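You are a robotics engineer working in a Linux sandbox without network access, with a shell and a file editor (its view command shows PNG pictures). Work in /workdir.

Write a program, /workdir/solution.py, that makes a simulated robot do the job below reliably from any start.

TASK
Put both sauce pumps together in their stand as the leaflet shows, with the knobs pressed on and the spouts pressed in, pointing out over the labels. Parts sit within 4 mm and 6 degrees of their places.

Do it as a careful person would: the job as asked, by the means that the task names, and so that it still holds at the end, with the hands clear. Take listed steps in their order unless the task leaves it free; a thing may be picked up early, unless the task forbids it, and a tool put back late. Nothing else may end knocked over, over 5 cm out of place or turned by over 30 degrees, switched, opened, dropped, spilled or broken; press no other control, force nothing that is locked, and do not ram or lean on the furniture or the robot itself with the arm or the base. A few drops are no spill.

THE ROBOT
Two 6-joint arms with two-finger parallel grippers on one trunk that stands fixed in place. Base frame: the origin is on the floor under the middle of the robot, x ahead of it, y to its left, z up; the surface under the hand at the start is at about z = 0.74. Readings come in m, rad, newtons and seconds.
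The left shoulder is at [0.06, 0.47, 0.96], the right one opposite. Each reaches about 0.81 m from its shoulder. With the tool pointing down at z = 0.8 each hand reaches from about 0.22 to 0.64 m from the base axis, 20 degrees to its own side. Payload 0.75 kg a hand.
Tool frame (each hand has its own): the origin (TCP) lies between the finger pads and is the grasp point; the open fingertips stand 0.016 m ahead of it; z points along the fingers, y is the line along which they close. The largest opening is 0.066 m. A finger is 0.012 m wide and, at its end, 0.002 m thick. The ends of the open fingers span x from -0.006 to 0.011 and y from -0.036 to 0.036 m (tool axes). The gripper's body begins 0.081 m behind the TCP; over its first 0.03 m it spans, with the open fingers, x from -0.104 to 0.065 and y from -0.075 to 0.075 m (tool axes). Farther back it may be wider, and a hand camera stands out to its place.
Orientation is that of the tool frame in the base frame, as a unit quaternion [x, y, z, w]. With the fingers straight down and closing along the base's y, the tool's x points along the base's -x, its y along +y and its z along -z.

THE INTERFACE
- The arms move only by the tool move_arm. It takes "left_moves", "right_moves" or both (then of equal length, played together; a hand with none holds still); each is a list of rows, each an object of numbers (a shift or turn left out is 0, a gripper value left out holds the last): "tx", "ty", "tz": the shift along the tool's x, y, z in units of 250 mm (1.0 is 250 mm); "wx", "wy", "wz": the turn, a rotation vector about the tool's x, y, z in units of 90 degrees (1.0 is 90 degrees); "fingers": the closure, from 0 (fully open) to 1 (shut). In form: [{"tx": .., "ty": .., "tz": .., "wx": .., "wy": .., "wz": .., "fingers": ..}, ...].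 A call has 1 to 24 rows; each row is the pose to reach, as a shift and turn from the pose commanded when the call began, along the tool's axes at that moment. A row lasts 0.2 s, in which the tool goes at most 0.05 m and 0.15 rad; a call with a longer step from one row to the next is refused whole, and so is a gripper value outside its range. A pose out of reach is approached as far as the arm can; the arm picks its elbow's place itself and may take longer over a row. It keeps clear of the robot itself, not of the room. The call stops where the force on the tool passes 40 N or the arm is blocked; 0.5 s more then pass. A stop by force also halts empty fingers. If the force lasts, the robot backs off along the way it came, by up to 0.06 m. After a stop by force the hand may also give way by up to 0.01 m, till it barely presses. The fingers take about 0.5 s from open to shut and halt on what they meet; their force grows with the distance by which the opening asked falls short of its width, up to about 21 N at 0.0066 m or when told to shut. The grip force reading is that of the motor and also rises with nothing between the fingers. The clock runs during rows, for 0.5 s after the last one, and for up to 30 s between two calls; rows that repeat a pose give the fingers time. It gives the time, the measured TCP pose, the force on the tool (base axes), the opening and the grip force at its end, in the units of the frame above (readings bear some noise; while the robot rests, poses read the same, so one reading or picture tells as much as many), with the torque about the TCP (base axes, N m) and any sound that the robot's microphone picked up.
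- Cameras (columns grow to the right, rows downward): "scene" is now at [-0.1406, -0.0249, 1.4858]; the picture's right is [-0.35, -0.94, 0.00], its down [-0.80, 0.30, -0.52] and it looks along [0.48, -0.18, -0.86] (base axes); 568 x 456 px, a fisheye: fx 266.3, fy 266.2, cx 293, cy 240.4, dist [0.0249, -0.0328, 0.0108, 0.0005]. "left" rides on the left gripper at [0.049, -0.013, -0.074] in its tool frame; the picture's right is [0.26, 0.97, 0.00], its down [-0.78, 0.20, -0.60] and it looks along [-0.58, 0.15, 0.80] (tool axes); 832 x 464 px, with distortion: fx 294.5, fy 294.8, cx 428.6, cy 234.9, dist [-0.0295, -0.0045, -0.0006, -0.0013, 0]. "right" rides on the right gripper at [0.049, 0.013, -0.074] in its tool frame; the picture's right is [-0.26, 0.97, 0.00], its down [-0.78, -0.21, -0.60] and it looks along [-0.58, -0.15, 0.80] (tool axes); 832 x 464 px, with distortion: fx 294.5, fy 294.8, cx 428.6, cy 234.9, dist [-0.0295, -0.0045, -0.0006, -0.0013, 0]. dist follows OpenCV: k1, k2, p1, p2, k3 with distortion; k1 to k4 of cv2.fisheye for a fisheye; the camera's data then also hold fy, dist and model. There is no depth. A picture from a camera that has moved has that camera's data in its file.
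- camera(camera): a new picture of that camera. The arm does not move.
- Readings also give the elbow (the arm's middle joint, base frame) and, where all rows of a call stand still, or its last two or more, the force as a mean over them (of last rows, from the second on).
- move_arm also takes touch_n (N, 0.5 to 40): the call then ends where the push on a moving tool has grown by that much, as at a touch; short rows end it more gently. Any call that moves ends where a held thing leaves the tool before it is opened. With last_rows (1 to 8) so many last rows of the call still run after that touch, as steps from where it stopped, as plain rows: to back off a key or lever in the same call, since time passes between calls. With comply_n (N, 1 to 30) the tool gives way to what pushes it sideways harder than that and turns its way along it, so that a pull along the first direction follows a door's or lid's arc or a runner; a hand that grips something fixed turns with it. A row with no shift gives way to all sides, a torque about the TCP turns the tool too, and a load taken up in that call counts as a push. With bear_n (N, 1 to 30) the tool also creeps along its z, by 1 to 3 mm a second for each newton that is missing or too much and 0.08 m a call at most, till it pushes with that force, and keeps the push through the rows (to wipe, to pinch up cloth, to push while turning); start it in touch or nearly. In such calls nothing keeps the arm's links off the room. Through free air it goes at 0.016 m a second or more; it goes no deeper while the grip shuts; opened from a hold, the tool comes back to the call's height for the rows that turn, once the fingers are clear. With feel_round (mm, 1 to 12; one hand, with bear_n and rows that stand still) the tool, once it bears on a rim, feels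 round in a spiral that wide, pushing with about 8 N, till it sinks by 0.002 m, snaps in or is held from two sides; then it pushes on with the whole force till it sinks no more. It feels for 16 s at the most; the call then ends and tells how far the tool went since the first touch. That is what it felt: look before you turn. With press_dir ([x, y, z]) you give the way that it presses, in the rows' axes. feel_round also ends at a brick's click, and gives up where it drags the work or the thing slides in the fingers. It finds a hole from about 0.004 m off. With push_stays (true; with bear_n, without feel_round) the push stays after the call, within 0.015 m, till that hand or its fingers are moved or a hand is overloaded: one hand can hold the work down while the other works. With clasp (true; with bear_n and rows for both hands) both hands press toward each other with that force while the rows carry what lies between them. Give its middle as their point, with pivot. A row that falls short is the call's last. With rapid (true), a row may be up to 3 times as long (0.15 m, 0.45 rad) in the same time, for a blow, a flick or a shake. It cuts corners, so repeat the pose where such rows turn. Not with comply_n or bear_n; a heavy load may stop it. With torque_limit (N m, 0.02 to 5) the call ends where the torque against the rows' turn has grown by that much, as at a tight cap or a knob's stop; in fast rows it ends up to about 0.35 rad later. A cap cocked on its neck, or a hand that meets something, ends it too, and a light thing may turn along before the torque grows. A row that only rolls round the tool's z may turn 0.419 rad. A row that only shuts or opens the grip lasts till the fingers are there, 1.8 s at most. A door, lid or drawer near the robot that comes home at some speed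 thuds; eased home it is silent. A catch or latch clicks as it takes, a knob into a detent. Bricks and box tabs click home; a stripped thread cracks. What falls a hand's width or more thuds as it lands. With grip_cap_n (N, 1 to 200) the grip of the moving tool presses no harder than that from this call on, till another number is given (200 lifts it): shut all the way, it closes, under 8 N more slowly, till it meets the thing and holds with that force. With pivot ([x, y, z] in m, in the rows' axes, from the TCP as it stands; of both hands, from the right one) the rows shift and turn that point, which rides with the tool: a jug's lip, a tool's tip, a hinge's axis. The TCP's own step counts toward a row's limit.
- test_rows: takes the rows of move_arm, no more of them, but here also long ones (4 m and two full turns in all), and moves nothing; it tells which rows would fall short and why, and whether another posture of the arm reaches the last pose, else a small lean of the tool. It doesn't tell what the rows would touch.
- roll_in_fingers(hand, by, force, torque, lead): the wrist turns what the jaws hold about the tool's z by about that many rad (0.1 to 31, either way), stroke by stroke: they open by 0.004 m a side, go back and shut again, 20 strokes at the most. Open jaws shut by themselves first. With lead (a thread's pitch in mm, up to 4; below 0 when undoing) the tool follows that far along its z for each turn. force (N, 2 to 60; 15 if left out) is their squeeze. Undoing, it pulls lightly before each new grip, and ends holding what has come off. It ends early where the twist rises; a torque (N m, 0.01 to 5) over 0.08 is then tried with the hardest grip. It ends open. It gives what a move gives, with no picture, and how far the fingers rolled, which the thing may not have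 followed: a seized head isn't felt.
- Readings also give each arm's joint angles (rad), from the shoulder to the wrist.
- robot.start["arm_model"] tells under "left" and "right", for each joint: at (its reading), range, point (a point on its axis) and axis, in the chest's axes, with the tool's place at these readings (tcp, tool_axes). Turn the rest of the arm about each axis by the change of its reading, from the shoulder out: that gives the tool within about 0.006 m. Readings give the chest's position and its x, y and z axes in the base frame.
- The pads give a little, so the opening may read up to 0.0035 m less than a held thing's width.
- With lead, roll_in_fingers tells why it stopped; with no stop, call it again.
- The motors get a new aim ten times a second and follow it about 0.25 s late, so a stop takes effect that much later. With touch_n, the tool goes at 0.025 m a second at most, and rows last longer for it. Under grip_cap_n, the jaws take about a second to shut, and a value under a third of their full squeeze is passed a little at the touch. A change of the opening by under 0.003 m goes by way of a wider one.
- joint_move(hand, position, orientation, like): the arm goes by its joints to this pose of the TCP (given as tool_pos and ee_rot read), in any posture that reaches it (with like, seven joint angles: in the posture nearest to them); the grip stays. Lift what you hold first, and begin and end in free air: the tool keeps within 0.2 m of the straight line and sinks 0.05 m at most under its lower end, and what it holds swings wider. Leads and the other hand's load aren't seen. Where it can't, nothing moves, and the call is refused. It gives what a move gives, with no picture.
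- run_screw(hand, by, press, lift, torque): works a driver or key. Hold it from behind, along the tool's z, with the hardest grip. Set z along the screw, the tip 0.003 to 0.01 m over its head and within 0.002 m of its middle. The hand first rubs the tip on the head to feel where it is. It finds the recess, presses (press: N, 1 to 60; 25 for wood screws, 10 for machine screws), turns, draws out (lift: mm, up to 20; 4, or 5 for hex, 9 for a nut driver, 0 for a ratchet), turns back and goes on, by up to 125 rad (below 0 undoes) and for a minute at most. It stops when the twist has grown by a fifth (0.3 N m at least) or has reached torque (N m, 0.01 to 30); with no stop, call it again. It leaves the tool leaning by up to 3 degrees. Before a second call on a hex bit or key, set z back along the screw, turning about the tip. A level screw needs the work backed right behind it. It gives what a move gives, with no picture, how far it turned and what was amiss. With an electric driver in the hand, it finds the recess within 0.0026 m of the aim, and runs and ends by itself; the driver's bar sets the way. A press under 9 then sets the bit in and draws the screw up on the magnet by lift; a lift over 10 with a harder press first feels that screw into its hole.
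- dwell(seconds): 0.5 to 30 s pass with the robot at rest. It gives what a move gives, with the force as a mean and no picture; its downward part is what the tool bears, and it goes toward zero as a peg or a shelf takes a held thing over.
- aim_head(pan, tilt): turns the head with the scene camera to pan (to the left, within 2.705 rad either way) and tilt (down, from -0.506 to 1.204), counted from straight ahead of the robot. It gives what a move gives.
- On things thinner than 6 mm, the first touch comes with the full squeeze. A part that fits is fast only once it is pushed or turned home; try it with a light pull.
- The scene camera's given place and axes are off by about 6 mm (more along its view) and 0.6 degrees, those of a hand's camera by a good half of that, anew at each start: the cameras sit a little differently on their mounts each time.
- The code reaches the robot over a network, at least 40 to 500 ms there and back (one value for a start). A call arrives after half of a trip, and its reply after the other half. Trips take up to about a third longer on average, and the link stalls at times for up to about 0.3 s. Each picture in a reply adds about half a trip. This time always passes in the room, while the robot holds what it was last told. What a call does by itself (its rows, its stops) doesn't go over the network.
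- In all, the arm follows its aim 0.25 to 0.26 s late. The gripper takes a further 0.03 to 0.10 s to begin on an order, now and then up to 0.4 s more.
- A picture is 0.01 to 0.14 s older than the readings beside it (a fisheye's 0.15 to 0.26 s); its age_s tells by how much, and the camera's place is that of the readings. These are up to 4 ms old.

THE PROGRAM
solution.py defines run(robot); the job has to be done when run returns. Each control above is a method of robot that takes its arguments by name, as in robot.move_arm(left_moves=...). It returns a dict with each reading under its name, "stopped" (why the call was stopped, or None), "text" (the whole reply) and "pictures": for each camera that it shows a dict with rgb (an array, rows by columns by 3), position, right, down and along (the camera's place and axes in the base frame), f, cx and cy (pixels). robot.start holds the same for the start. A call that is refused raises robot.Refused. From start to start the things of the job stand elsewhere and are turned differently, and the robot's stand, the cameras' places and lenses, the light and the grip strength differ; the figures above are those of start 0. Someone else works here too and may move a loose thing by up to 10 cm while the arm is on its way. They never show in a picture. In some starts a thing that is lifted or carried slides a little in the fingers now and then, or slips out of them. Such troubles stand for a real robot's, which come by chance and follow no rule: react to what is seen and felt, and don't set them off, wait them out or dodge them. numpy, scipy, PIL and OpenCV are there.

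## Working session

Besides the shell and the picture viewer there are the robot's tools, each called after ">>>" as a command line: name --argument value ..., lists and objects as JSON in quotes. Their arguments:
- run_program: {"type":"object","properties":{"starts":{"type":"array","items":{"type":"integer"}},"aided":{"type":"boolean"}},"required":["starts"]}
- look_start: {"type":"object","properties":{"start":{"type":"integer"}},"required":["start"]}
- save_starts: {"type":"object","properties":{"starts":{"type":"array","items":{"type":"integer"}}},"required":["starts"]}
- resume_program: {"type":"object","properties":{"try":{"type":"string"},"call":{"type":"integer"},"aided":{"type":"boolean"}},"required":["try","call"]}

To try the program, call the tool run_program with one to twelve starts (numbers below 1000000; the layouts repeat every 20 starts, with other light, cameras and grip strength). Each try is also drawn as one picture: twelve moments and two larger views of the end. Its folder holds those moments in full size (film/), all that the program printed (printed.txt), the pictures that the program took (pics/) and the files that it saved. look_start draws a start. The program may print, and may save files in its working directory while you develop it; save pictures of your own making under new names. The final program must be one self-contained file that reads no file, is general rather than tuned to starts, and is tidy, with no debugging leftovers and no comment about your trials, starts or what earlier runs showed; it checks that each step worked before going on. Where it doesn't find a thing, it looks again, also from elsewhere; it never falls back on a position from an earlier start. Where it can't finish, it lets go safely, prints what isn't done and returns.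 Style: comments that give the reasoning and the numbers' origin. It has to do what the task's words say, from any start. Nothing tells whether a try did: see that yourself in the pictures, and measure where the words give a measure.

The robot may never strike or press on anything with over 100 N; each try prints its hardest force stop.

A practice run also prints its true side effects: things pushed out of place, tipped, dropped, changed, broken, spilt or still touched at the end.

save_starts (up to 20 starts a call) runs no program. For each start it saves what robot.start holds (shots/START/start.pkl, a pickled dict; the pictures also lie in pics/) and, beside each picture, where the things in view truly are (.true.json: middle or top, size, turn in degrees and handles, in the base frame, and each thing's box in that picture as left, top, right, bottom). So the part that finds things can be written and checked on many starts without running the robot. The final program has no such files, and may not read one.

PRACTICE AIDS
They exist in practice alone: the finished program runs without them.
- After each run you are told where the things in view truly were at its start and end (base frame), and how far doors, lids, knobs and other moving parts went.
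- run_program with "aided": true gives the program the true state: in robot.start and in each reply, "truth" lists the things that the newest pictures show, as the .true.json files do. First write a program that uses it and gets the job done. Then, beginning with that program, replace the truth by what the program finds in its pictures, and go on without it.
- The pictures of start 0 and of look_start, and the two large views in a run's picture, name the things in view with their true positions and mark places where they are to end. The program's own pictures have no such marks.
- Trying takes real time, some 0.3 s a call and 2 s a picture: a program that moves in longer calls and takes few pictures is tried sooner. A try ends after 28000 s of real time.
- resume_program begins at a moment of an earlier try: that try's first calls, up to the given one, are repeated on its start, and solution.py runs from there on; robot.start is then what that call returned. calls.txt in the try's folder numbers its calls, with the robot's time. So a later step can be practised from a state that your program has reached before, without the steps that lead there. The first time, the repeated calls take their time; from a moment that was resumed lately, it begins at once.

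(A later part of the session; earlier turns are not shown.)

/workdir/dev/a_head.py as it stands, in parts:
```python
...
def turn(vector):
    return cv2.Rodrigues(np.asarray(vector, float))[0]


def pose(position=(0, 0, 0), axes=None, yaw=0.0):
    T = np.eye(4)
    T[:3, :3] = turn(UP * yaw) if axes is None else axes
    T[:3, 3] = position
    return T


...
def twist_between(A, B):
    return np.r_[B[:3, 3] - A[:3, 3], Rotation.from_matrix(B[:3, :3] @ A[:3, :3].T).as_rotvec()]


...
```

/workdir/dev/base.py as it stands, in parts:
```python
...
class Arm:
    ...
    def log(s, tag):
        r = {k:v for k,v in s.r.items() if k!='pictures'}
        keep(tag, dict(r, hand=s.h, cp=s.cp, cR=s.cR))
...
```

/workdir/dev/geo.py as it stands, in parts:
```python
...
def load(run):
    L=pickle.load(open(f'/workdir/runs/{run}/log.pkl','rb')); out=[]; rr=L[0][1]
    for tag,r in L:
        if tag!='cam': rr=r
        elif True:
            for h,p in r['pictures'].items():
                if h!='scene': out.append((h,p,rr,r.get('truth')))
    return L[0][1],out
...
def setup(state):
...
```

```bash
cd /workdir; export OMP_NUM_THREADS=1; cat > /tmp/t.py <<'E'
import pickle,numpy as np
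exec(open('dev/base.py').read())
s=pickle.load(open('shots/0/start.pkl','rb'))
print(s.keys())
for h in ('left','right'):
    m=s['arm_model'][h]
    for k,v in m.items(): print(h,k,v)
for i in range(20):
    s=pickle.load(open(f'shots/{i}/start.pkl','rb'))
    m=s['arm_model']
    print(i,s['chest position'],np.array(s['chest axes'])[0],m['left']['point'][1],m['right']['point'][1],s['left_tool_pos'],s['right_tool_pos'],s['head pan, tilt'],s['pictures']['scene']['position'])
print(s['pictures']['left'].keys())
L=pickle.load(open('runs/005_start0/log.pkl','rb'))
for t,r in L[-12:]:
    print(t, r.get('text','')[:900] if t!='cam' else '', r.get('cp'))
E
python3 /tmp/t.py; ls /tmp/*.pkl
```

```text
dict_keys(['stopped', 'text', 't', 'left_tool_pos', 'left_ee_rot', 'left_ft_force', 'left_moment', 'left_finger_gap', 'left_grip_force', 'left_joint angles', 'left_elbow', 'right_tool_pos', 'right_ee_rot', 'right_ft_force', 'right_moment', 'right_finger_gap', 'right_grip_force', 'right_joint angles', 'right_elbow', 'chest position', 'chest axes', 'head pan, tilt', 'pictures', 'arm_model'])
left at [-0.57282, 0.03176, 0.0, 1.54706, -0.00087, 1.59209, -0.5709]
left range [[-3.05433, 3.05433], [-1.81514, 1.22173], [0.0, 0.0], [0.03491, 3.10669], [-3.05433, 3.05433], [-1.8326, 2.19911], [-3.05433, 3.05433]]
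left point [[0.06, 0.47, -0.048], [0.06, 0.47, 0.0], [0.06, 0.47, 0.0], [0.118, 0.5074, 0.298], [0.2861, 0.6158, 0.2964], [0.3701, 0.67, 0.2956], [0.3675, 0.6684, 0.1909]]
left axis [[0.0, 0.0, -1.0], [-0.542, 0.8404, 0.0], [0.0, 0.0, 0.0], [-0.542, 0.8404, 0.0], [-0.8403, -0.542, 0.008], [-0.542, 0.8404, 0.0008], [0.0251, 0.0152, 0.9996]]
left slides [False, False, False, False, False, False, False]
left tcp [0.3652, 0.667, 0.0959]
left tool_axes [[-0.9997, -0.0026, 0.0243], [-0.0029, 0.9999, -0.0152], [-0.0243, -0.0152, -0.9996]]
right at [0.71454, 0.14556, 0.0, 1.41913, -0.00122, 1.59226, 0.71105]
right range [[-3.05433, 3.05433], [-1.81514, 1.22173], [0.0, 0.0], [0.03491, 3.10669], [-3.05433, 3.05433], [-1.8326, 2.19911], [-3.05433, 3.05433]]
right point [[0.06, -0.47, -0.0481], [0.06, -0.47, 0.0], [0.06, -0.47, 0.0], [0.1374, -0.4029, 0.2882], [0.2885, -0.2718, 0.2894], [0.364, -0.2063, 0.29], [0.3629, -0.2074, 0.1853]]
right axis [[0.0, 0.0, 1.0], [-0.6553, 0.7554, 0.0], [0.0, 0.0, 0.0], [-0.6553, 0.7554, 0.0], [0.7554, 0.6553, 0.006], [-0.6553, 0.7554, -0.0013], [-0.0108, -0.011, -0.9999]]
right slides [False, False, False, False, False, False, False]
right tcp [0.3619, -0.2085, 0.0903]
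right tool_axes [[-0.9999, -0.0026, 0.01], [-0.0028, 0.9999, -0.011], [-0.01, -0.011, -0.9999]]
0 [0.0, -0.0001, 0.96] [1.     0.0004 0.    ] [0.06, 0.47, 0.0] [0.06, -0.47, 0.0] [0.3649, 0.6672, 1.0559] [0.3619, -0.2083, 1.0503] [-0.356, 1.028] [-0.1406 -0.0249  1.4858]
1 [-0.0, 0.0001, 0.96] [1. 0. 0.] [0.06, 0.47, 0.0] [0.06, -0.47, 0.0] [0.3411, 0.09, 1.0386] [0.4164, -0.2849, 1.0035] [-0.286, 0.935] [-0.1332 -0.0217  1.4927]
2 [-0.0, -0.0001, 0.9601] [1. 0. 0.] [0.06, 0.47, 0.0] [0.06, -0.47, 0.0] [0.3475, 0.0592, 1.031] [0.4305, -0.3064, 1.0226] [0.003, 0.593] [-0.1136  0.0003  1.5221]
3 [-0.0001, -0.0, 0.96] [1. 0. 0.] [0.06, 0.47, 0.0] [0.06, -0.47, 0.0] [0.3653, 0.6624, 0.9615] [0.4456, -0.3067, 1.0138] [-0.319, 0.447] [-0.1147 -0.0305  1.5361]
4 [-0.0, 0.0001, 0.9599] [1.     0.0004 0.    ] [0.06, 0.47, 0.0] [0.06, -0.47, 0.0] [0.3343, 0.1122, 1.0201] [0.3546, -0.2201, 1.0429] [0.017, 0.963] [-0.1318  0.0012  1.4906]
5 [-0.0001, -0.0001, 0.9602] [1.     0.0004 0.    ] [0.06, 0.47, 0.0] [0.06, -0.47, 0.0] [0.3583, 0.674, 0.9837] [0.3448, -0.2362, 1.0602] [0.028, 1.169] [-0.1465  0.0016  1.4766]
6 [0.0001, 0.0, 0.9601] [1.     0.0004 0.    ] [0.06, 0.47, 0.0] [0.06, -0.47, 0.0] [0.3375, 0.1028, 1.0307] [0.3534, -0.2223, 1.0269] [-0.429, 1.08] [-0.1459 -0.028   1.4822]
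7 [-0.0, -0.0002, 0.9601] [1. 0. 0.] [0.06, 0.47, 0.0] [0.06, -0.47, 0.0] [0.3421, 0.085, 1.0233] [0.3631, -0.2054, 1.0303] [-0.15, 1.196] [-0.1493 -0.0087  1.475 ]
8 [0.0, 0.0, 0.9599] [1.     0.0004 0.    ] [0.06, 0.47, 0.0] [0.06, -0.47, 0.0] [0.3352, 0.1112, 1.0399] [0.3482, -0.2311, 1.0582] [0.321, 1.201] [-0.1519  0.0183  1.4748]
9 [-0.0, -0.0001, 0.96] [1. 0. 0.] [0.06, 0.47, 0.0] [0.06, -0.47, 0.0] [0.3465, 0.0621, 0.9996] [0.3928, -0.2432, 1.0449] [0.117, 1.201] [-0.1494  0.0067  1.4748]
10 [0.0001, 0.0, 0.9601] [1. 0. 0.] [0.06, 0.47, 0.0] [0.06, -0.47, 0.0] [0.3397, 0.0937, 1.0053] [0.2937, -0.197, 1.0951] [0.026, 0.511] [-0.1112  0.0025  1.5298]
11 [0.0001, -0.0, 0.9601] [1. 0. 0.] [0.06, 0.47, 0.0] [0.06, -0.47, 0.0] [0.3387, 0.0972, 0.9689] [0.4171, -0.3295, 1.047] [0.194, 0.892] [-0.1288  0.0154  1.4962]
12 [-0.0, -0.0001, 0.96] [1. 0. 0.] [0.06, 0.47, 0.0] [0.06, -0.47, 0.0] [0.2787, 0.074, 1.0639] [0.3524, -0.2715, 1.0177] [0.072, 1.082] [-0.1401  0.0048  1.4821]
13 [0.0, 0.0, 0.96] [1.     0.0004 0.    ] [0.06, 0.47, 0.0] [0.06, -0.47, 0.0] [0.3432, 0.0803, 1.0025] [0.351, -0.2267, 1.0737] [0.286, 1.066] [-0.1416  0.0192  1.4831]
14 [-0.0, -0.0, 0.9601] [1.     0.0004 0.    ] [0.06, 0.47, 0.0] [0.06, -0.47, 0.0] [0.3422, 0.0854, 1.0011] [0.3499, -0.2267, 1.047] [0.309, 0.733] [-0.1232  0.0267  1.5095]
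15 [-0.0001, 0.0001, 0.96] [1. 0. 0.] [0.06, 0.47, 0.0] [0.06, -0.47, 0.0] [0.2808, 0.0675, 1.06] [0.4088, -0.3294, 1.0837] [0.276, 0.625] [-0.1182  0.0252  1.5192]
16 [0.0, 0.0001, 0.96] [1.     0.0004 0.    ] [0.06, 0.47, 0.0] [0.06, -0.47, 0.0] [0.2761, 0.0856, 1.0745] [0.3507, -0.2251, 1.0476] [-0.112, 0.731] [-0.1184 -0.0099  1.5085]
17 [0.0002, -0.0001, 0.9601] [1.     0.0004 0.    ] [0.06, 0.47, 0.0] [0.06, -0.47, 0.0] [0.3484, 0.0511, 0.9682] [0.3685, -0.1956, 1.0191] [0.239, 0.6] [-0.1164  0.0221  1.5215]
18 [-0.0001, 0.0001, 0.9599] [1. 0. 0.] [0.06, 0.47, 0.0] [0.06, -0.47, 0.0] [0.3464, 0.0631, 0.9681] [0.3884, -0.3033, 0.9988] [0.326, 0.878] [-0.1308  0.0258  1.4971]
19 [0.0001, 0.0001, 0.96] [1. 0. 0.] [0.06, 0.47, 0.0] [0.06, -0.47, 0.0] [0.3386, 0.0966, 0.9692] [0.314, -0.162, 1.0454] [0.201, 0.824] [-0.1252  0.0166  1.5017]
dict_keys(['position', 'right', 'down', 'along', 'f', 'cx', 'cy', 'fy', 'dist', 'model', 'age_s', 'rgb'])
mv t: 80.2
left_tool_pos: [0.4179, 0.2014, 0.9431]
left_ee_rot: [0.551, 0.723, -0.257, 0.329]
left_ft_force: [-0.5, 0.0, 0.5]
left_moment: [-0.01, 0.02, 0.01]
left_finger_gap: 0.0659
left_grip_force: 0.1
left_joint angles: [0.367, 0.134, 0.0, 2.063, 1.157, 0.737, -1.763]
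left_elbow: [0.1531, 0.435, 1.2479]
right_tool_pos: [0.5005, -0.1096, 0.9061]
right_ee_rot: [-0.259, 0.946, 0.057, 0.185]
right_ft_force: [-4.2, -3.1, -0.6]
right_moment: [0.06, -0.1, 0.03]
right_finger_gap: 0.0661
right_grip_force: 0.0
right_joint angles: [0.703, 0.555, 0.0, 1.33, -0.068, 0.873, 0.202]
right_elbow: [0.2173, -0.3371, 1.1852]
right joints allow a turn about the tool's z of: [2.793, -3.142]
chest position: [0.0, -0.0001, 0.96]
chest axes: [[1.0, 0.0, 0.0], [0.0, 1.0, 0.0], [0.0, 0.0, 1.0]]
head pan, tilt: [-0.356, 1.028] [ 0.5047 -0.1062  0.916 ]
mv t: 81.4
left_tool_pos: [0.4179, 0.2014, 0.9431]
left_ee_rot: [0.551, 0.723, -0.257, 0.329]
left_ft_force: [-1.0, -0.1, -0.5]
left_moment: [0.0, -0.02, 0.0]
left_finger_gap: 0.0659
left_grip_force: 0.0
left_joint angles: [0.367, 0.134, 0.0, 2.063, 1.157, 0.737, -1.763]
left_elbow: [0.1531, 0.435, 1.2479]
right_tool_pos: [0.4859, -0.1246, 0.8579]
right_ee_rot: [-0.245, 0.939, 0.057, 0.234]
right_ft_force: [3.5, 3.6, -1.5]
right_moment: [-0.01, 0.03, -0.05]
right_finger_gap: 0.0661
right_grip_force: 0.1
right_joint angles: [0.719, 0.52, 0.0, 1.597, -0.197, 0.559, 0.349]
right_elbow: [0.2113, -0.3367, 1.1931]
right joints allow a turn about the tool's z of: [2.618, -3.316]
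chest position: [0.0, -0.0001, 0.96]
chest axes: [[1.0, 0.0, 0.0], [0.0, 1.0, 0.0], [0.0, 0.0, 1.0]]
head pan, tilt: [-0.356, 1.028] [ 0.4892 -0.1223  0.8779]
mv t: 82.5
left_tool_pos: [0.4179, 0.2014, 0.9431]
left_ee_rot: [0.551, 0.723, -0.257, 0.329]
left_ft_force: [-0.1, 0.0, 0.3]
left_moment: [0.0, -0.02, 0.01]
left_finger_gap: 0.0659
left_grip_force: 0.0
left_joint angles: [0.367, 0.134, 0.0, 2.063, 1.157, 0.737, -1.763]
left_elbow: [0.1531, 0.435, 1.2479]
right_tool_pos: [0.4751, -0.1258, 0.8755]
right_ee_rot: [-0.252, 0.948, 0.044, 0.19]
right_ft_force: [-0.8, -0.3, -2.1]
right_moment: [0.04, -0.08, 0.01]
right_finger_gap: 0.0661
right_grip_force: 0.1
right_joint angles: [0.726, 0.501, 0.0, 1.534, -0.134, 0.728, 0.288]
right_elbow: [0.2041, -0.3417, 1.1956]
right joints allow a turn about the tool's z of: [2.793, -3.316]
chest position: [0.0, -0.0001, 0.96]
chest axes: [[1.0, 0.0, 0.0], [0.0, 1.0, 0.0], [0.0, 0.0, 1.0]]
head pan, tilt: [-0.356, 1.028] [ 0.48 -0.12  0.9 ]
mv t: 91.9
left_tool_pos: [0.4179, 0.2014, 0.943]
left_ee_rot: [0.551, 0.723, -0.257, 0.329]
left_ft_force: [0.1, -0.2, 0.1]
left_moment: [0.0, -0.04, 0.0]
left_finger_gap: 0.0659
left_grip_force: 0.0
left_joint angles: [0.367, 0.134, 0.0, 2.063, 1.157, 0.737, -1.763]
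left_elbow: [0.1531, 0.435, 1.2479]
right_tool_pos: [0.507, -0.1077, 0.8405]
right_ee_rot: [-0.257, 0.952, 0.041, 0.161]
right_ft_force: [-4.3, -3.6, -0.9]
right_moment: [0.03, -0.11, 0.03]
right_finger_gap: 0.0
right_grip_force: 16.5
right_joint angles: [0.702, 0.695, 0.0, 1.299, -0.084, 0.824, 0.222]
right_elbow: [0.2401, -0.318, 1.1515]
right joints allow a turn about the tool's z of: [2.793, -3.142]
chest position: [0.0, -0.0001, 0.96]
chest axes: [[1.0, 0.0, 0.0], [0.0, 1.0, 0.0], [0.0, 0.0, 1.0]]
head pan, tilt: [-0.356, 1.028] [ 0.5126 -0.1043  0.85  ]
cam  None
mv t: 94.0
left_tool_pos: [0.4179, 0.2014, 0.943]
left_ee_rot: [0.551, 0.723, -0.257, 0.329]
left_ft_force: [0.3, -0.3, 0.2]
left_moment: [-0.04, 0.01, 0.02]
left_finger_gap: 0.0659
left_grip_force: 0.0
left_joint angles: [0.367, 0.134, 0.0, 2.063, 1.157, 0.737, -1.763]
left_elbow: [0.1531, 0.435, 1.2479]
right_tool_pos: [0.5102, -0.1055, 0.7906]
right_ee_rot: [-0.257, 0.952, 0.044, 0.162]
right_ft_force: [0.2, 0.1, 0.9]
right_moment: [-0.07, 0.13, -0.01]
right_finger_gap: 0.0
right_grip_force: 16.3
right_joint angles: [0.7, 0.789, 0.0, 1.307, -0.087, 0.717, 0.229]
right_elbow: [0.2562, -0.306, 1.1302]
right joints allow a turn about the tool's z of: [2.793, -3.316]
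chest position: [0.0, -0.0001, 0.96]
chest axes: [[1.0, 0.0, 0.0], [0.0, 1.0, 0.0], [0.0, 0.0, 1.0]]
head pan, tilt: [-0.356, 1.028] [ 0.5126 -0.1043  0.795 ]
cam  None
mv t: 97.5
left_tool_pos: [0.4179, 0.2014, 0.943]
left_ee_rot: [0.551, 0.723, -0.257, 0.329]
left_ft_force: [-0.2, -0.3, 0.3]
left_moment: [0.02, -0.01, -0.01]
left_finger_gap: 0.0659
left_grip_force: 0.0
left_joint angles: [0.367, 0.134, 0.0, 2.063, 1.157, 0.737, -1.763]
left_elbow: [0.1531, 0.435, 1.2479]
right_tool_pos: [0.4761, -0.1061, 0.7873]
right_ee_rot: [-0.238, 0.956, 0.038, 0.165]
right_ft_force: [-2.8, -3.8, 0.5]
right_moment: [0.08, -0.08, 0.0]
right_finger_gap: 0.0
right_grip_force: 16.2
right_joint angles: [0.752, 0.717, 0.0, 1.461, -0.157, 0.642, 0.375]
right_elbow: [0.2368, -0.3035, 1.1473]
right joints allow a turn about the tool's z of: [2.618, -3.316]
chest position: [0.0, -0.0001, 0.96]
chest axes: [[1.0, 0.0, 0.0], [0.0, 1.0, 0.0], [0.0, 0.0, 1.0]]
head pan, tilt: [-0.356, 1.028]
stopped in row 13 (right hand): the force on the tool changed by as much as was asked; the [ 0.4453 -0.085   0.795 ]
cam  None
mv t: 98.6
left_tool_pos: [0.4179, 0.2014, 0.943]
left_ee_rot: [0.551, 0.723, -0.257, 0.329]
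left_ft_force: [0.0, 0.3, 0.2]
left_mean force: [0.05, 0.02, 0.32]
left_moment: [0.0, 0.03, -0.02]
left_finger_gap: 0.0659
left_grip_force: 0.1
left_joint angles: [0.367, 0.134, 0.0, 2.063, 1.157, 0.737, -1.763]
left_elbow: [0.1531, 0.435, 1.2479]
right_tool_pos: [0.4762, -0.106, 0.7874]
right_ee_rot: [-0.238, 0.956, 0.038, 0.165]
right_ft_force: [-4.4, -2.9, 0.9]
right_mean force: [-3.28, -3.05, 0.82]
right_moment: [0.1, -0.08, 0.03]
right_finger_gap: 0.0
right_grip_force: 16.7
right_joint angles: [0.752, 0.717, 0.0, 1.459, -0.157, 0.642, 0.375]
right_elbow: [0.2368, -0.3035, 1.1473]
right joints allow a turn about the tool's z of: [2.618, -3.316]
chest position: [0.0, -0.0001, 0.96]
chest axes: [[1.0, 0.0, 0.0], [0.0, 1.0, 0.0], [0.0, 0.0, 1.0]]
head pan, tilt: [-0.356, 1.028] [ 0.4453 -0.085   0.795 ]
mv t: 100.3
left_tool_pos: [0.4179, 0.2014, 0.943]
left_ee_rot: [0.551, 0.723, -0.257, 0.329]
left_ft_force: [-0.6, 0.3, 0.3]
left_moment: [0.0, -0.02, 0.0]
left_finger_gap: 0.0659
left_grip_force: 0.0
left_joint angles: [0.367, 0.134, 0.0, 2.063, 1.157, 0.737, -1.763]
left_elbow: [0.1531, 0.435, 1.2479]
right_tool_pos: [0.483, -0.1087, 0.8497]
right_ee_rot: [-0.239, 0.959, 0.031, 0.152]
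right_ft_force: [0.3, 0.1, -2.4]
right_moment: [0.06, -0.12, 0.02]
right_finger_gap: 0.0
right_grip_force: 16.0
right_joint angles: [0.74, 0.632, 0.0, 1.375, -0.12, 0.838, 0.318]
right_elbow: [0.2256, -0.3188, 1.1678]
right joints allow a turn about the tool's z of: [2.618, -3.316]
chest position: [0.0, -0.0001, 0.96]
chest axes: [[1.0, 0.0, 0.0], [0.0, 1.0, 0.0], [0.0, 0.0, 1.0]]
head pan, tilt: [-0.356, 1.028] [ 0.4553 -0.085   0.875 ]
cam  None
/tmp/state.pkl
/tmp/state2.pkl
```

```bash
cd /workdir; export OMP_NUM_THREADS=1; cp /tmp/state2.pkl dev/state2.pkl; cat > /tmp/t.py <<'E'
exec(open('dev/geo.py').read())
P,th,items,stand2=setup('dev/state2.pkl')
SH={'left':np.array([.06,.47,.96]),'right':np.array([.06,-.47,.96])}
def chain(h,q):
    T=pose(SH[h]); fr=[]
    for k,(ax,link) in enumerate([(2,(0,0,0)),(1,(.06,0,.3)),(1,(0,0,.3)),(2,(0,0,0)),(1,(0,0,0)),(2,(0,0,.2))]):
        fr.append((T[:3,3],T[:3,ax]))
        R=turn(np.eye(3)[ax]*q[k]); T=T@pose(R@link,R)
    J=np.array([np.r_[np.cross(a,T[:3,3]-p),a] for p,a in fr]).T
    return T,J
for h in('right','left'):
    A=[];b=[];ids=[]
    for it in items:
        if it['h']!=h: continue
        q=np.array(it['rr'][h+'_joint angles'])[[0,1,3,4,5,6]]*([-1,1,1,-1,1,-1] if h=='left' else 1)
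        T,J=chain(h,q)
        e0=twist_between(T,it['T0']); e=twist_between(it['T0'],it['tool'].T)
        R=T[:3,:3]
        A.append(np.c_[J,np.r_[R,np.zeros((3,3))],np.r_[np.zeros((3,3)),R]]);b.append(e);ids.append(it['i'])
        print(it['i'],'fk',np.round(e0*1000,1),'err',np.round(e*1000,1),'dq',np.round(np.linalg.solve(J,e)*1000))
    W=np.array([1,1,1,.15,.15,.15])/0.002
    A=np.array(A);b=np.array(b); use=np.array([i not in(11,12,13,14) for i in ids])
    Aw=(A*W[:,None])[use].reshape(-1,12);bw=(b*W)[use].ravel()
    pr=np.diag(1/np.r_[[.03]*6,[.003]*3,[.006]*3]**2)
    x=np.linalg.solve(Aw.T@Aw+pr,Aw.T@bw); print(h,np.round(x*1000,1))
    for i,r in zip(ids,b-A@x): print(i,np.round(r*1000,1))
E
python3 /tmp/t.py
```

```text
0 fk [-0.1 -0.5  0.2 -0.5 -2.3 -1. ] err [-0.2 -1.9 -3.2 59.1 27.1 22.7] dq [-25.  20. -27.  62.  26. -55.]
1 fk [-0.1 -0.4  0.3  0.5 -1.3 -3.1] err [-0.5 -2.1 -3.4 53.9 34.5 24.9] dq [-23.  44. -77.  59.  58. -49.]
2 fk [ 0.  -0.6  1.   1.5 -1.2 -1.3] err [ 0.7 -2.7 -4.3 47.1 37.3 14.3] dq [-24.  35. -57.  60.  50. -50.]
3 fk [-0.3 -0.4  0.6  0.9  0.3 -0.4] err [ 2.4 -2.7 -3.8 41.  38.3 12.2] dq [-23.  39. -68.  63.  56. -47.]
4 fk [-0.6  0.3  0.9  0.2 -2.   1.2] err [  5.2  -7.2  -6.3  14.1  41.  -22.6] dq [-20.  35. -59.  61.  55. -45.]
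5 fk [-0.2 -0.2  0.8  1.2 -0.7 -2.6] err [ 3.3 -4.4 -4.1 37.6 30.   4.7] dq [-26.  21. -31.  72.  22. -57.]
6 fk [-0.1 -0.4  0.8  1.  -0.9 -1. ] err [  8.2  -4.9  -4.4  21.   21.7 -15.1] dq [-20.  30. -46.  52.  33. -34.]
7 fk [-0.  -0.1  1.1 -0.6 -2.  -0.4] err [  2.9 -12.2  -5.1  19.4  51.  -33.1] dq [-31.  11. -28.  79.  21. -61.]
8 fk [-0.6  0.4  0.1 -1.3  1.3 -0.5] err [ -0.6  -6.3  -5.1  53.8  71.5 -12.9] dq [-37.  24. -42.  81.  41. -69.]
9 fk [-0.5  0.5  1.3 -0.3 -0.  -1.2] err [ -2.2  -8.1  -5.4  49.6  79.7 -19.8] dq [-35.  25. -50.  69.  44. -63.]
10 fk [-0.3  0.1  0.4 -1.4 -0.7 -1.2] err [ 0.4 -1.2 -3.2 54.5 33.2  3.9] dq [-26.  17. -21.  65.  20. -54.]
11 fk [-0.4 -0.4  0.3 -1.6 -0.4 -0.9] err [  0.7  -3.2 -11.9 135.4  30.6  -1.9] dq [ -67.   29.   -6.  164.  -13. -159.]
12 fk [-0.1  0.2  0.9 -0.5 -3.  -1. ] err [  7.   -8.2 -13.5  76.2  -7.1  -2.2] dq [ -66.   44.   -5.  304.  -85. -322.]
13 fk [-0.8 -0.2  0.1  2.4  2.9 -2.4] err [  5.4  10.8  -0.1  55.6 -12.3  -6.6] dq [  2.  17. -10.  75.   6. -45.]
14 fk [-0.6  0.1  0.2  0.7  1.7  1.8] err [ 11.1   9.9   1.8  47.9 -40.1 -22.7] dq [ 10.  19.  -7. 103.   4. -66.]
15 fk [-0.2  0.2  0.9  3.6 -2.3 -1.8] err [ 13.  -12.7  -2.8  -4.  -11.7 -45.7] dq [-38.  24. -24. -23.  13.  27.]
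16 fk [-0.5 -0.3  0.4 -0.4 -2.3 -1. ] err [  6.   -9.1  -4.3   7.6  29.6 -28.4] dq [-36.  14. -17.  80.   4. -78.]
17 fk [-0.8 -0.5  0.5 -1.2  0.2 -0. ] err [  5.2  -5.9  -4.1  32.3  32.  -12.5] dq [ -35.   17.  -20.  125.   12. -119.]
19 fk [-0.4  0.4  0.6  1.1 -0.5  0.3] err [ 3.2 -1.3 -4.6 25.1 37.1  3.6] dq [-21.  21. -27.  55.  17. -43.]
20 fk [-0.7 -0.4  0.7  0.5  0.9 -0.1] err [ 3.9  2.4 -0.5 41.1 26.6  5.8] dq [-20.  20. -26.  66.  21. -54.]
21 fk [-0.4 -0.5  0.4  0.1 -0.3 -0.4] err [ 2.8 -4.2 -5.8 11.2 54.8 -5.4] dq [-27.  21. -28.  60.  25. -51.]
22 fk [-0.4 -0.2  0.1  0.5 -0.4 -1.7] err [  7.4  -2.3  -5.   11.7  18.3 -21.4] dq [-19.  23. -22. 100.   8. -85.]
23 fk [-0.1 -0.7  0.9  3.  -1.4 -3.6] err [ 0.7 -1.3 -0.1 38.4 58.6 11.1] dq [-31.  11. -17.  68.  24. -59.]
24 fk [-0.  -0.3  0.7 -1.6 -1.9 -1.5] err [ 0.1 -6.2 -0.9 75.4 43.7 20.1] dq [-50.   1.   2.  82.   9. -86.]
right [-23.2   7.1 -17.   58.9  26.9 -45.3  -1.5   0.3   4.1  -3.    2.6  -1.8]
0 [ 0.1 -0.5 -0.2  0.  -0.7  5.5]
1 [ 0.3  0.1 -0.1 -4.2  6.5  1.4]
2 [ 0.5  0.3 -0.3 -4.7  8.6  0.9]
3 [ 0.8  0.7 -0.1 -1.1  7.1 -1.9]
4 [ 0.8  2.  -1.4 -6.   8.8 -8.3]
5 [-0.3  0.4 -0.2  7.3 -4.3  2. ]
6 [ 0.9  1.8 -1.5  1.8 -2.  -3.9]
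7 [-0.7  0.7  1.8 11.7  4.1 -4.7]
8 [ 1.7 -0.2  0.3 11.5 21.5 -6.4]
9 [  1.8  -0.    0.8   4.9  16.  -10.8]
10 [-0.3 -0.  -0.1  2.7 -1.5  2.3]
11 [-0.6 -2.6 -8.7 86.   3.8  8.1]
12 [  2.3   0.1  -9.3  67.2 -30.2  29.1]
13 [-0.6  8.5 -2.1  6.2 -3.4  2.8]
14 [-0.4  9.8 -2.8  7.4 -7.  -1.4]
15 [ 0.8 -0.9 -1.3  9.7 -5.9  1.2]
16 [-0.9 -1.   0.3 10.7  2.3  6.1]
17 [-0.9 -0.5  0.1 19.5  1.6  8.9]
19 [ 0.2  0.9 -0.9  0.7 -9.9 -1.4]
20 [ 0.3  0.9 -0.1  6.7 -4.4  4.2]
21 [ 0.2  0.5 -0.6 -4.7 -0.1 -0.6]
22 [-2.   1.6 -1.4  9.4 -7.7  2.6]
23 [ 0.6 -2.1  2.3  4.8  3.1  2. ]
24 [ 0.2 -7.4  1.2 22.3  2.5  7.4]
27 fk [-0.3  0.3  0.2 -0.3  0.4  0.2] err [   2.2    5.6   -7.4   80.6  -24.5 -103.9] dq [-22.  14.   3.  84.   2.  73.]
28 fk [-0.2  0.8  0.5 -0.6 -1.4  0.4] err [   3.3   -0.1   -8.4   90.5  -27.  -126.7] dq [-26.  32. -28.  89.  15.  66.]
29 fk [ 0.2  0.3  0.5 -2.4 -1.1  0.2] err [   0.9   -0.6   -6.9  106.3   -9.5 -100.6] dq [-31.  41. -56.  95.  39.  63.]
30 fk [-0.4  0.5  0.1  0.   0.6  1.2] err [   2.9   -6.9   -8.8  125.1  -24.9 -101. ] dq [-30.  56. -87. 102.  60.  53.]
31 fk [-0.4  0.3  0.6  0.  -1.6  1.5] err [   3.8   -0.5  -11.5   92.2  -65.9 -107.1] dq [-30.  40. -35. 103.  17.  60.]
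32 fk [-0.2 -0.1  0.9 -1.9 -0.4  1.5] err [   1.3   -5.8  -10.6  110.   -76.1 -106.2] dq [-28.  52. -68. 106.  41.  58.]
33 fk [-1.1 -0.2  0.3  0.5  1.2 -2.7] err [  -2.6   -1.4  -14.9   70.5  -61.6 -127.3] dq [-27.  42. -52.  92.  31.  62.]
left [-27.7  20.6 -22.3  87.8  17.8  62.8  -0.8   1.3   4.3  -3.5   3.3   2.5]
27 [-2.2  1.5  0.1 -5.6  0.6 -1.8]
28 [-0.2 -0.2 -0.1 -1.6  0.   0.3]
29 [-0.5 -2.1  2.5  5.2  1.9 -2. ]
30 [ 1.7 -1.9  1.2  7.7  7.   3. ]
31 [ 0.6 -0.4 -2.7  9.3 -6.5 -0.1]
32 [ 1.9 -0.4 -1.5 11.6 -5.8  0.8]
33 [ 1.7  1.2  0.2  0.9  6.4 -4.7]
```

```bash
cd /workdir; export OMP_NUM_THREADS=1; cat dev/mont.py dev/crop.py; P=runs/006_start0/pics; python3 dev/mont.py m1.png 2 1 1 $P/092_right.png $P/097_right.png $P/101_right.png $P/106_right.png $P/111_right.png $P/145_left.png $P/150_left.png $P/154_left.png
```

```text
import sys, cv2, numpy as np
# usage: mont.py out cols rot scale files...
out, cols, rot, sc = sys.argv[1], int(sys.argv[2]), int(sys.argv[3]), float(sys.argv[4])
ims=[]
for f in sys.argv[5:]:
    im=cv2.imread(f)
    if rot: im=im[::-1,::-1]
    im=cv2.resize(im,None,fx=sc,fy=sc,interpolation=cv2.INTER_CUBIC if sc>1 else cv2.INTER_AREA)
    cv2.putText(im,f.split('/')[-1],(5,18),0,0.6,(0,255,0),1)
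    ims.append(im)
h=max(i.shape[0] for i in ims); w=max(i.shape[1] for i in ims)
ims=[cv2.copyMakeBorder(i,0,h-i.shape[0],0,w-i.shape[1],0) for i in ims]
while len(ims)%cols: ims.append(np.zeros_like(ims[0]))
cv2.imwrite(out,np.vstack([np.hstack(ims[i:i+cols]) for i in range(0,len(ims),cols)]))
import sys, cv2, numpy as np
# crop.py out cols size file:x,y,half ...   (coordinates in the upright picture)
out, cols, S = sys.argv[1], int(sys.argv[2]), int(sys.argv[3]); ims=[]
for a in sys.argv[4:]:
    f,c=a.split(':'); x,y,h=map(float,c.split(','))
    im=cv2.imread(f)[::-1,::-1].copy(); k=S/(2*h)
    M=np.array([[k,0,S/2-k*x],[0,k,S/2-k*y]])
    im=cv2.warpAffine(im,M,(S,S),flags=cv2.INTER_CUBIC)
    im=(255*(im/255.)**0.8).astype(np.uint8)
    cv2.putText(im,f.split('/')[-1][:-4],(3,14),0,0.45,(0,255,0),1); ims.append(im)
while len(ims)%cols: ims.append(np.zeros_like(ims[0]))
cv2.imwrite(out,np.vstack([np.hstack(ims[i:i+cols]) for i in range(0,len(ims),cols)]))
```

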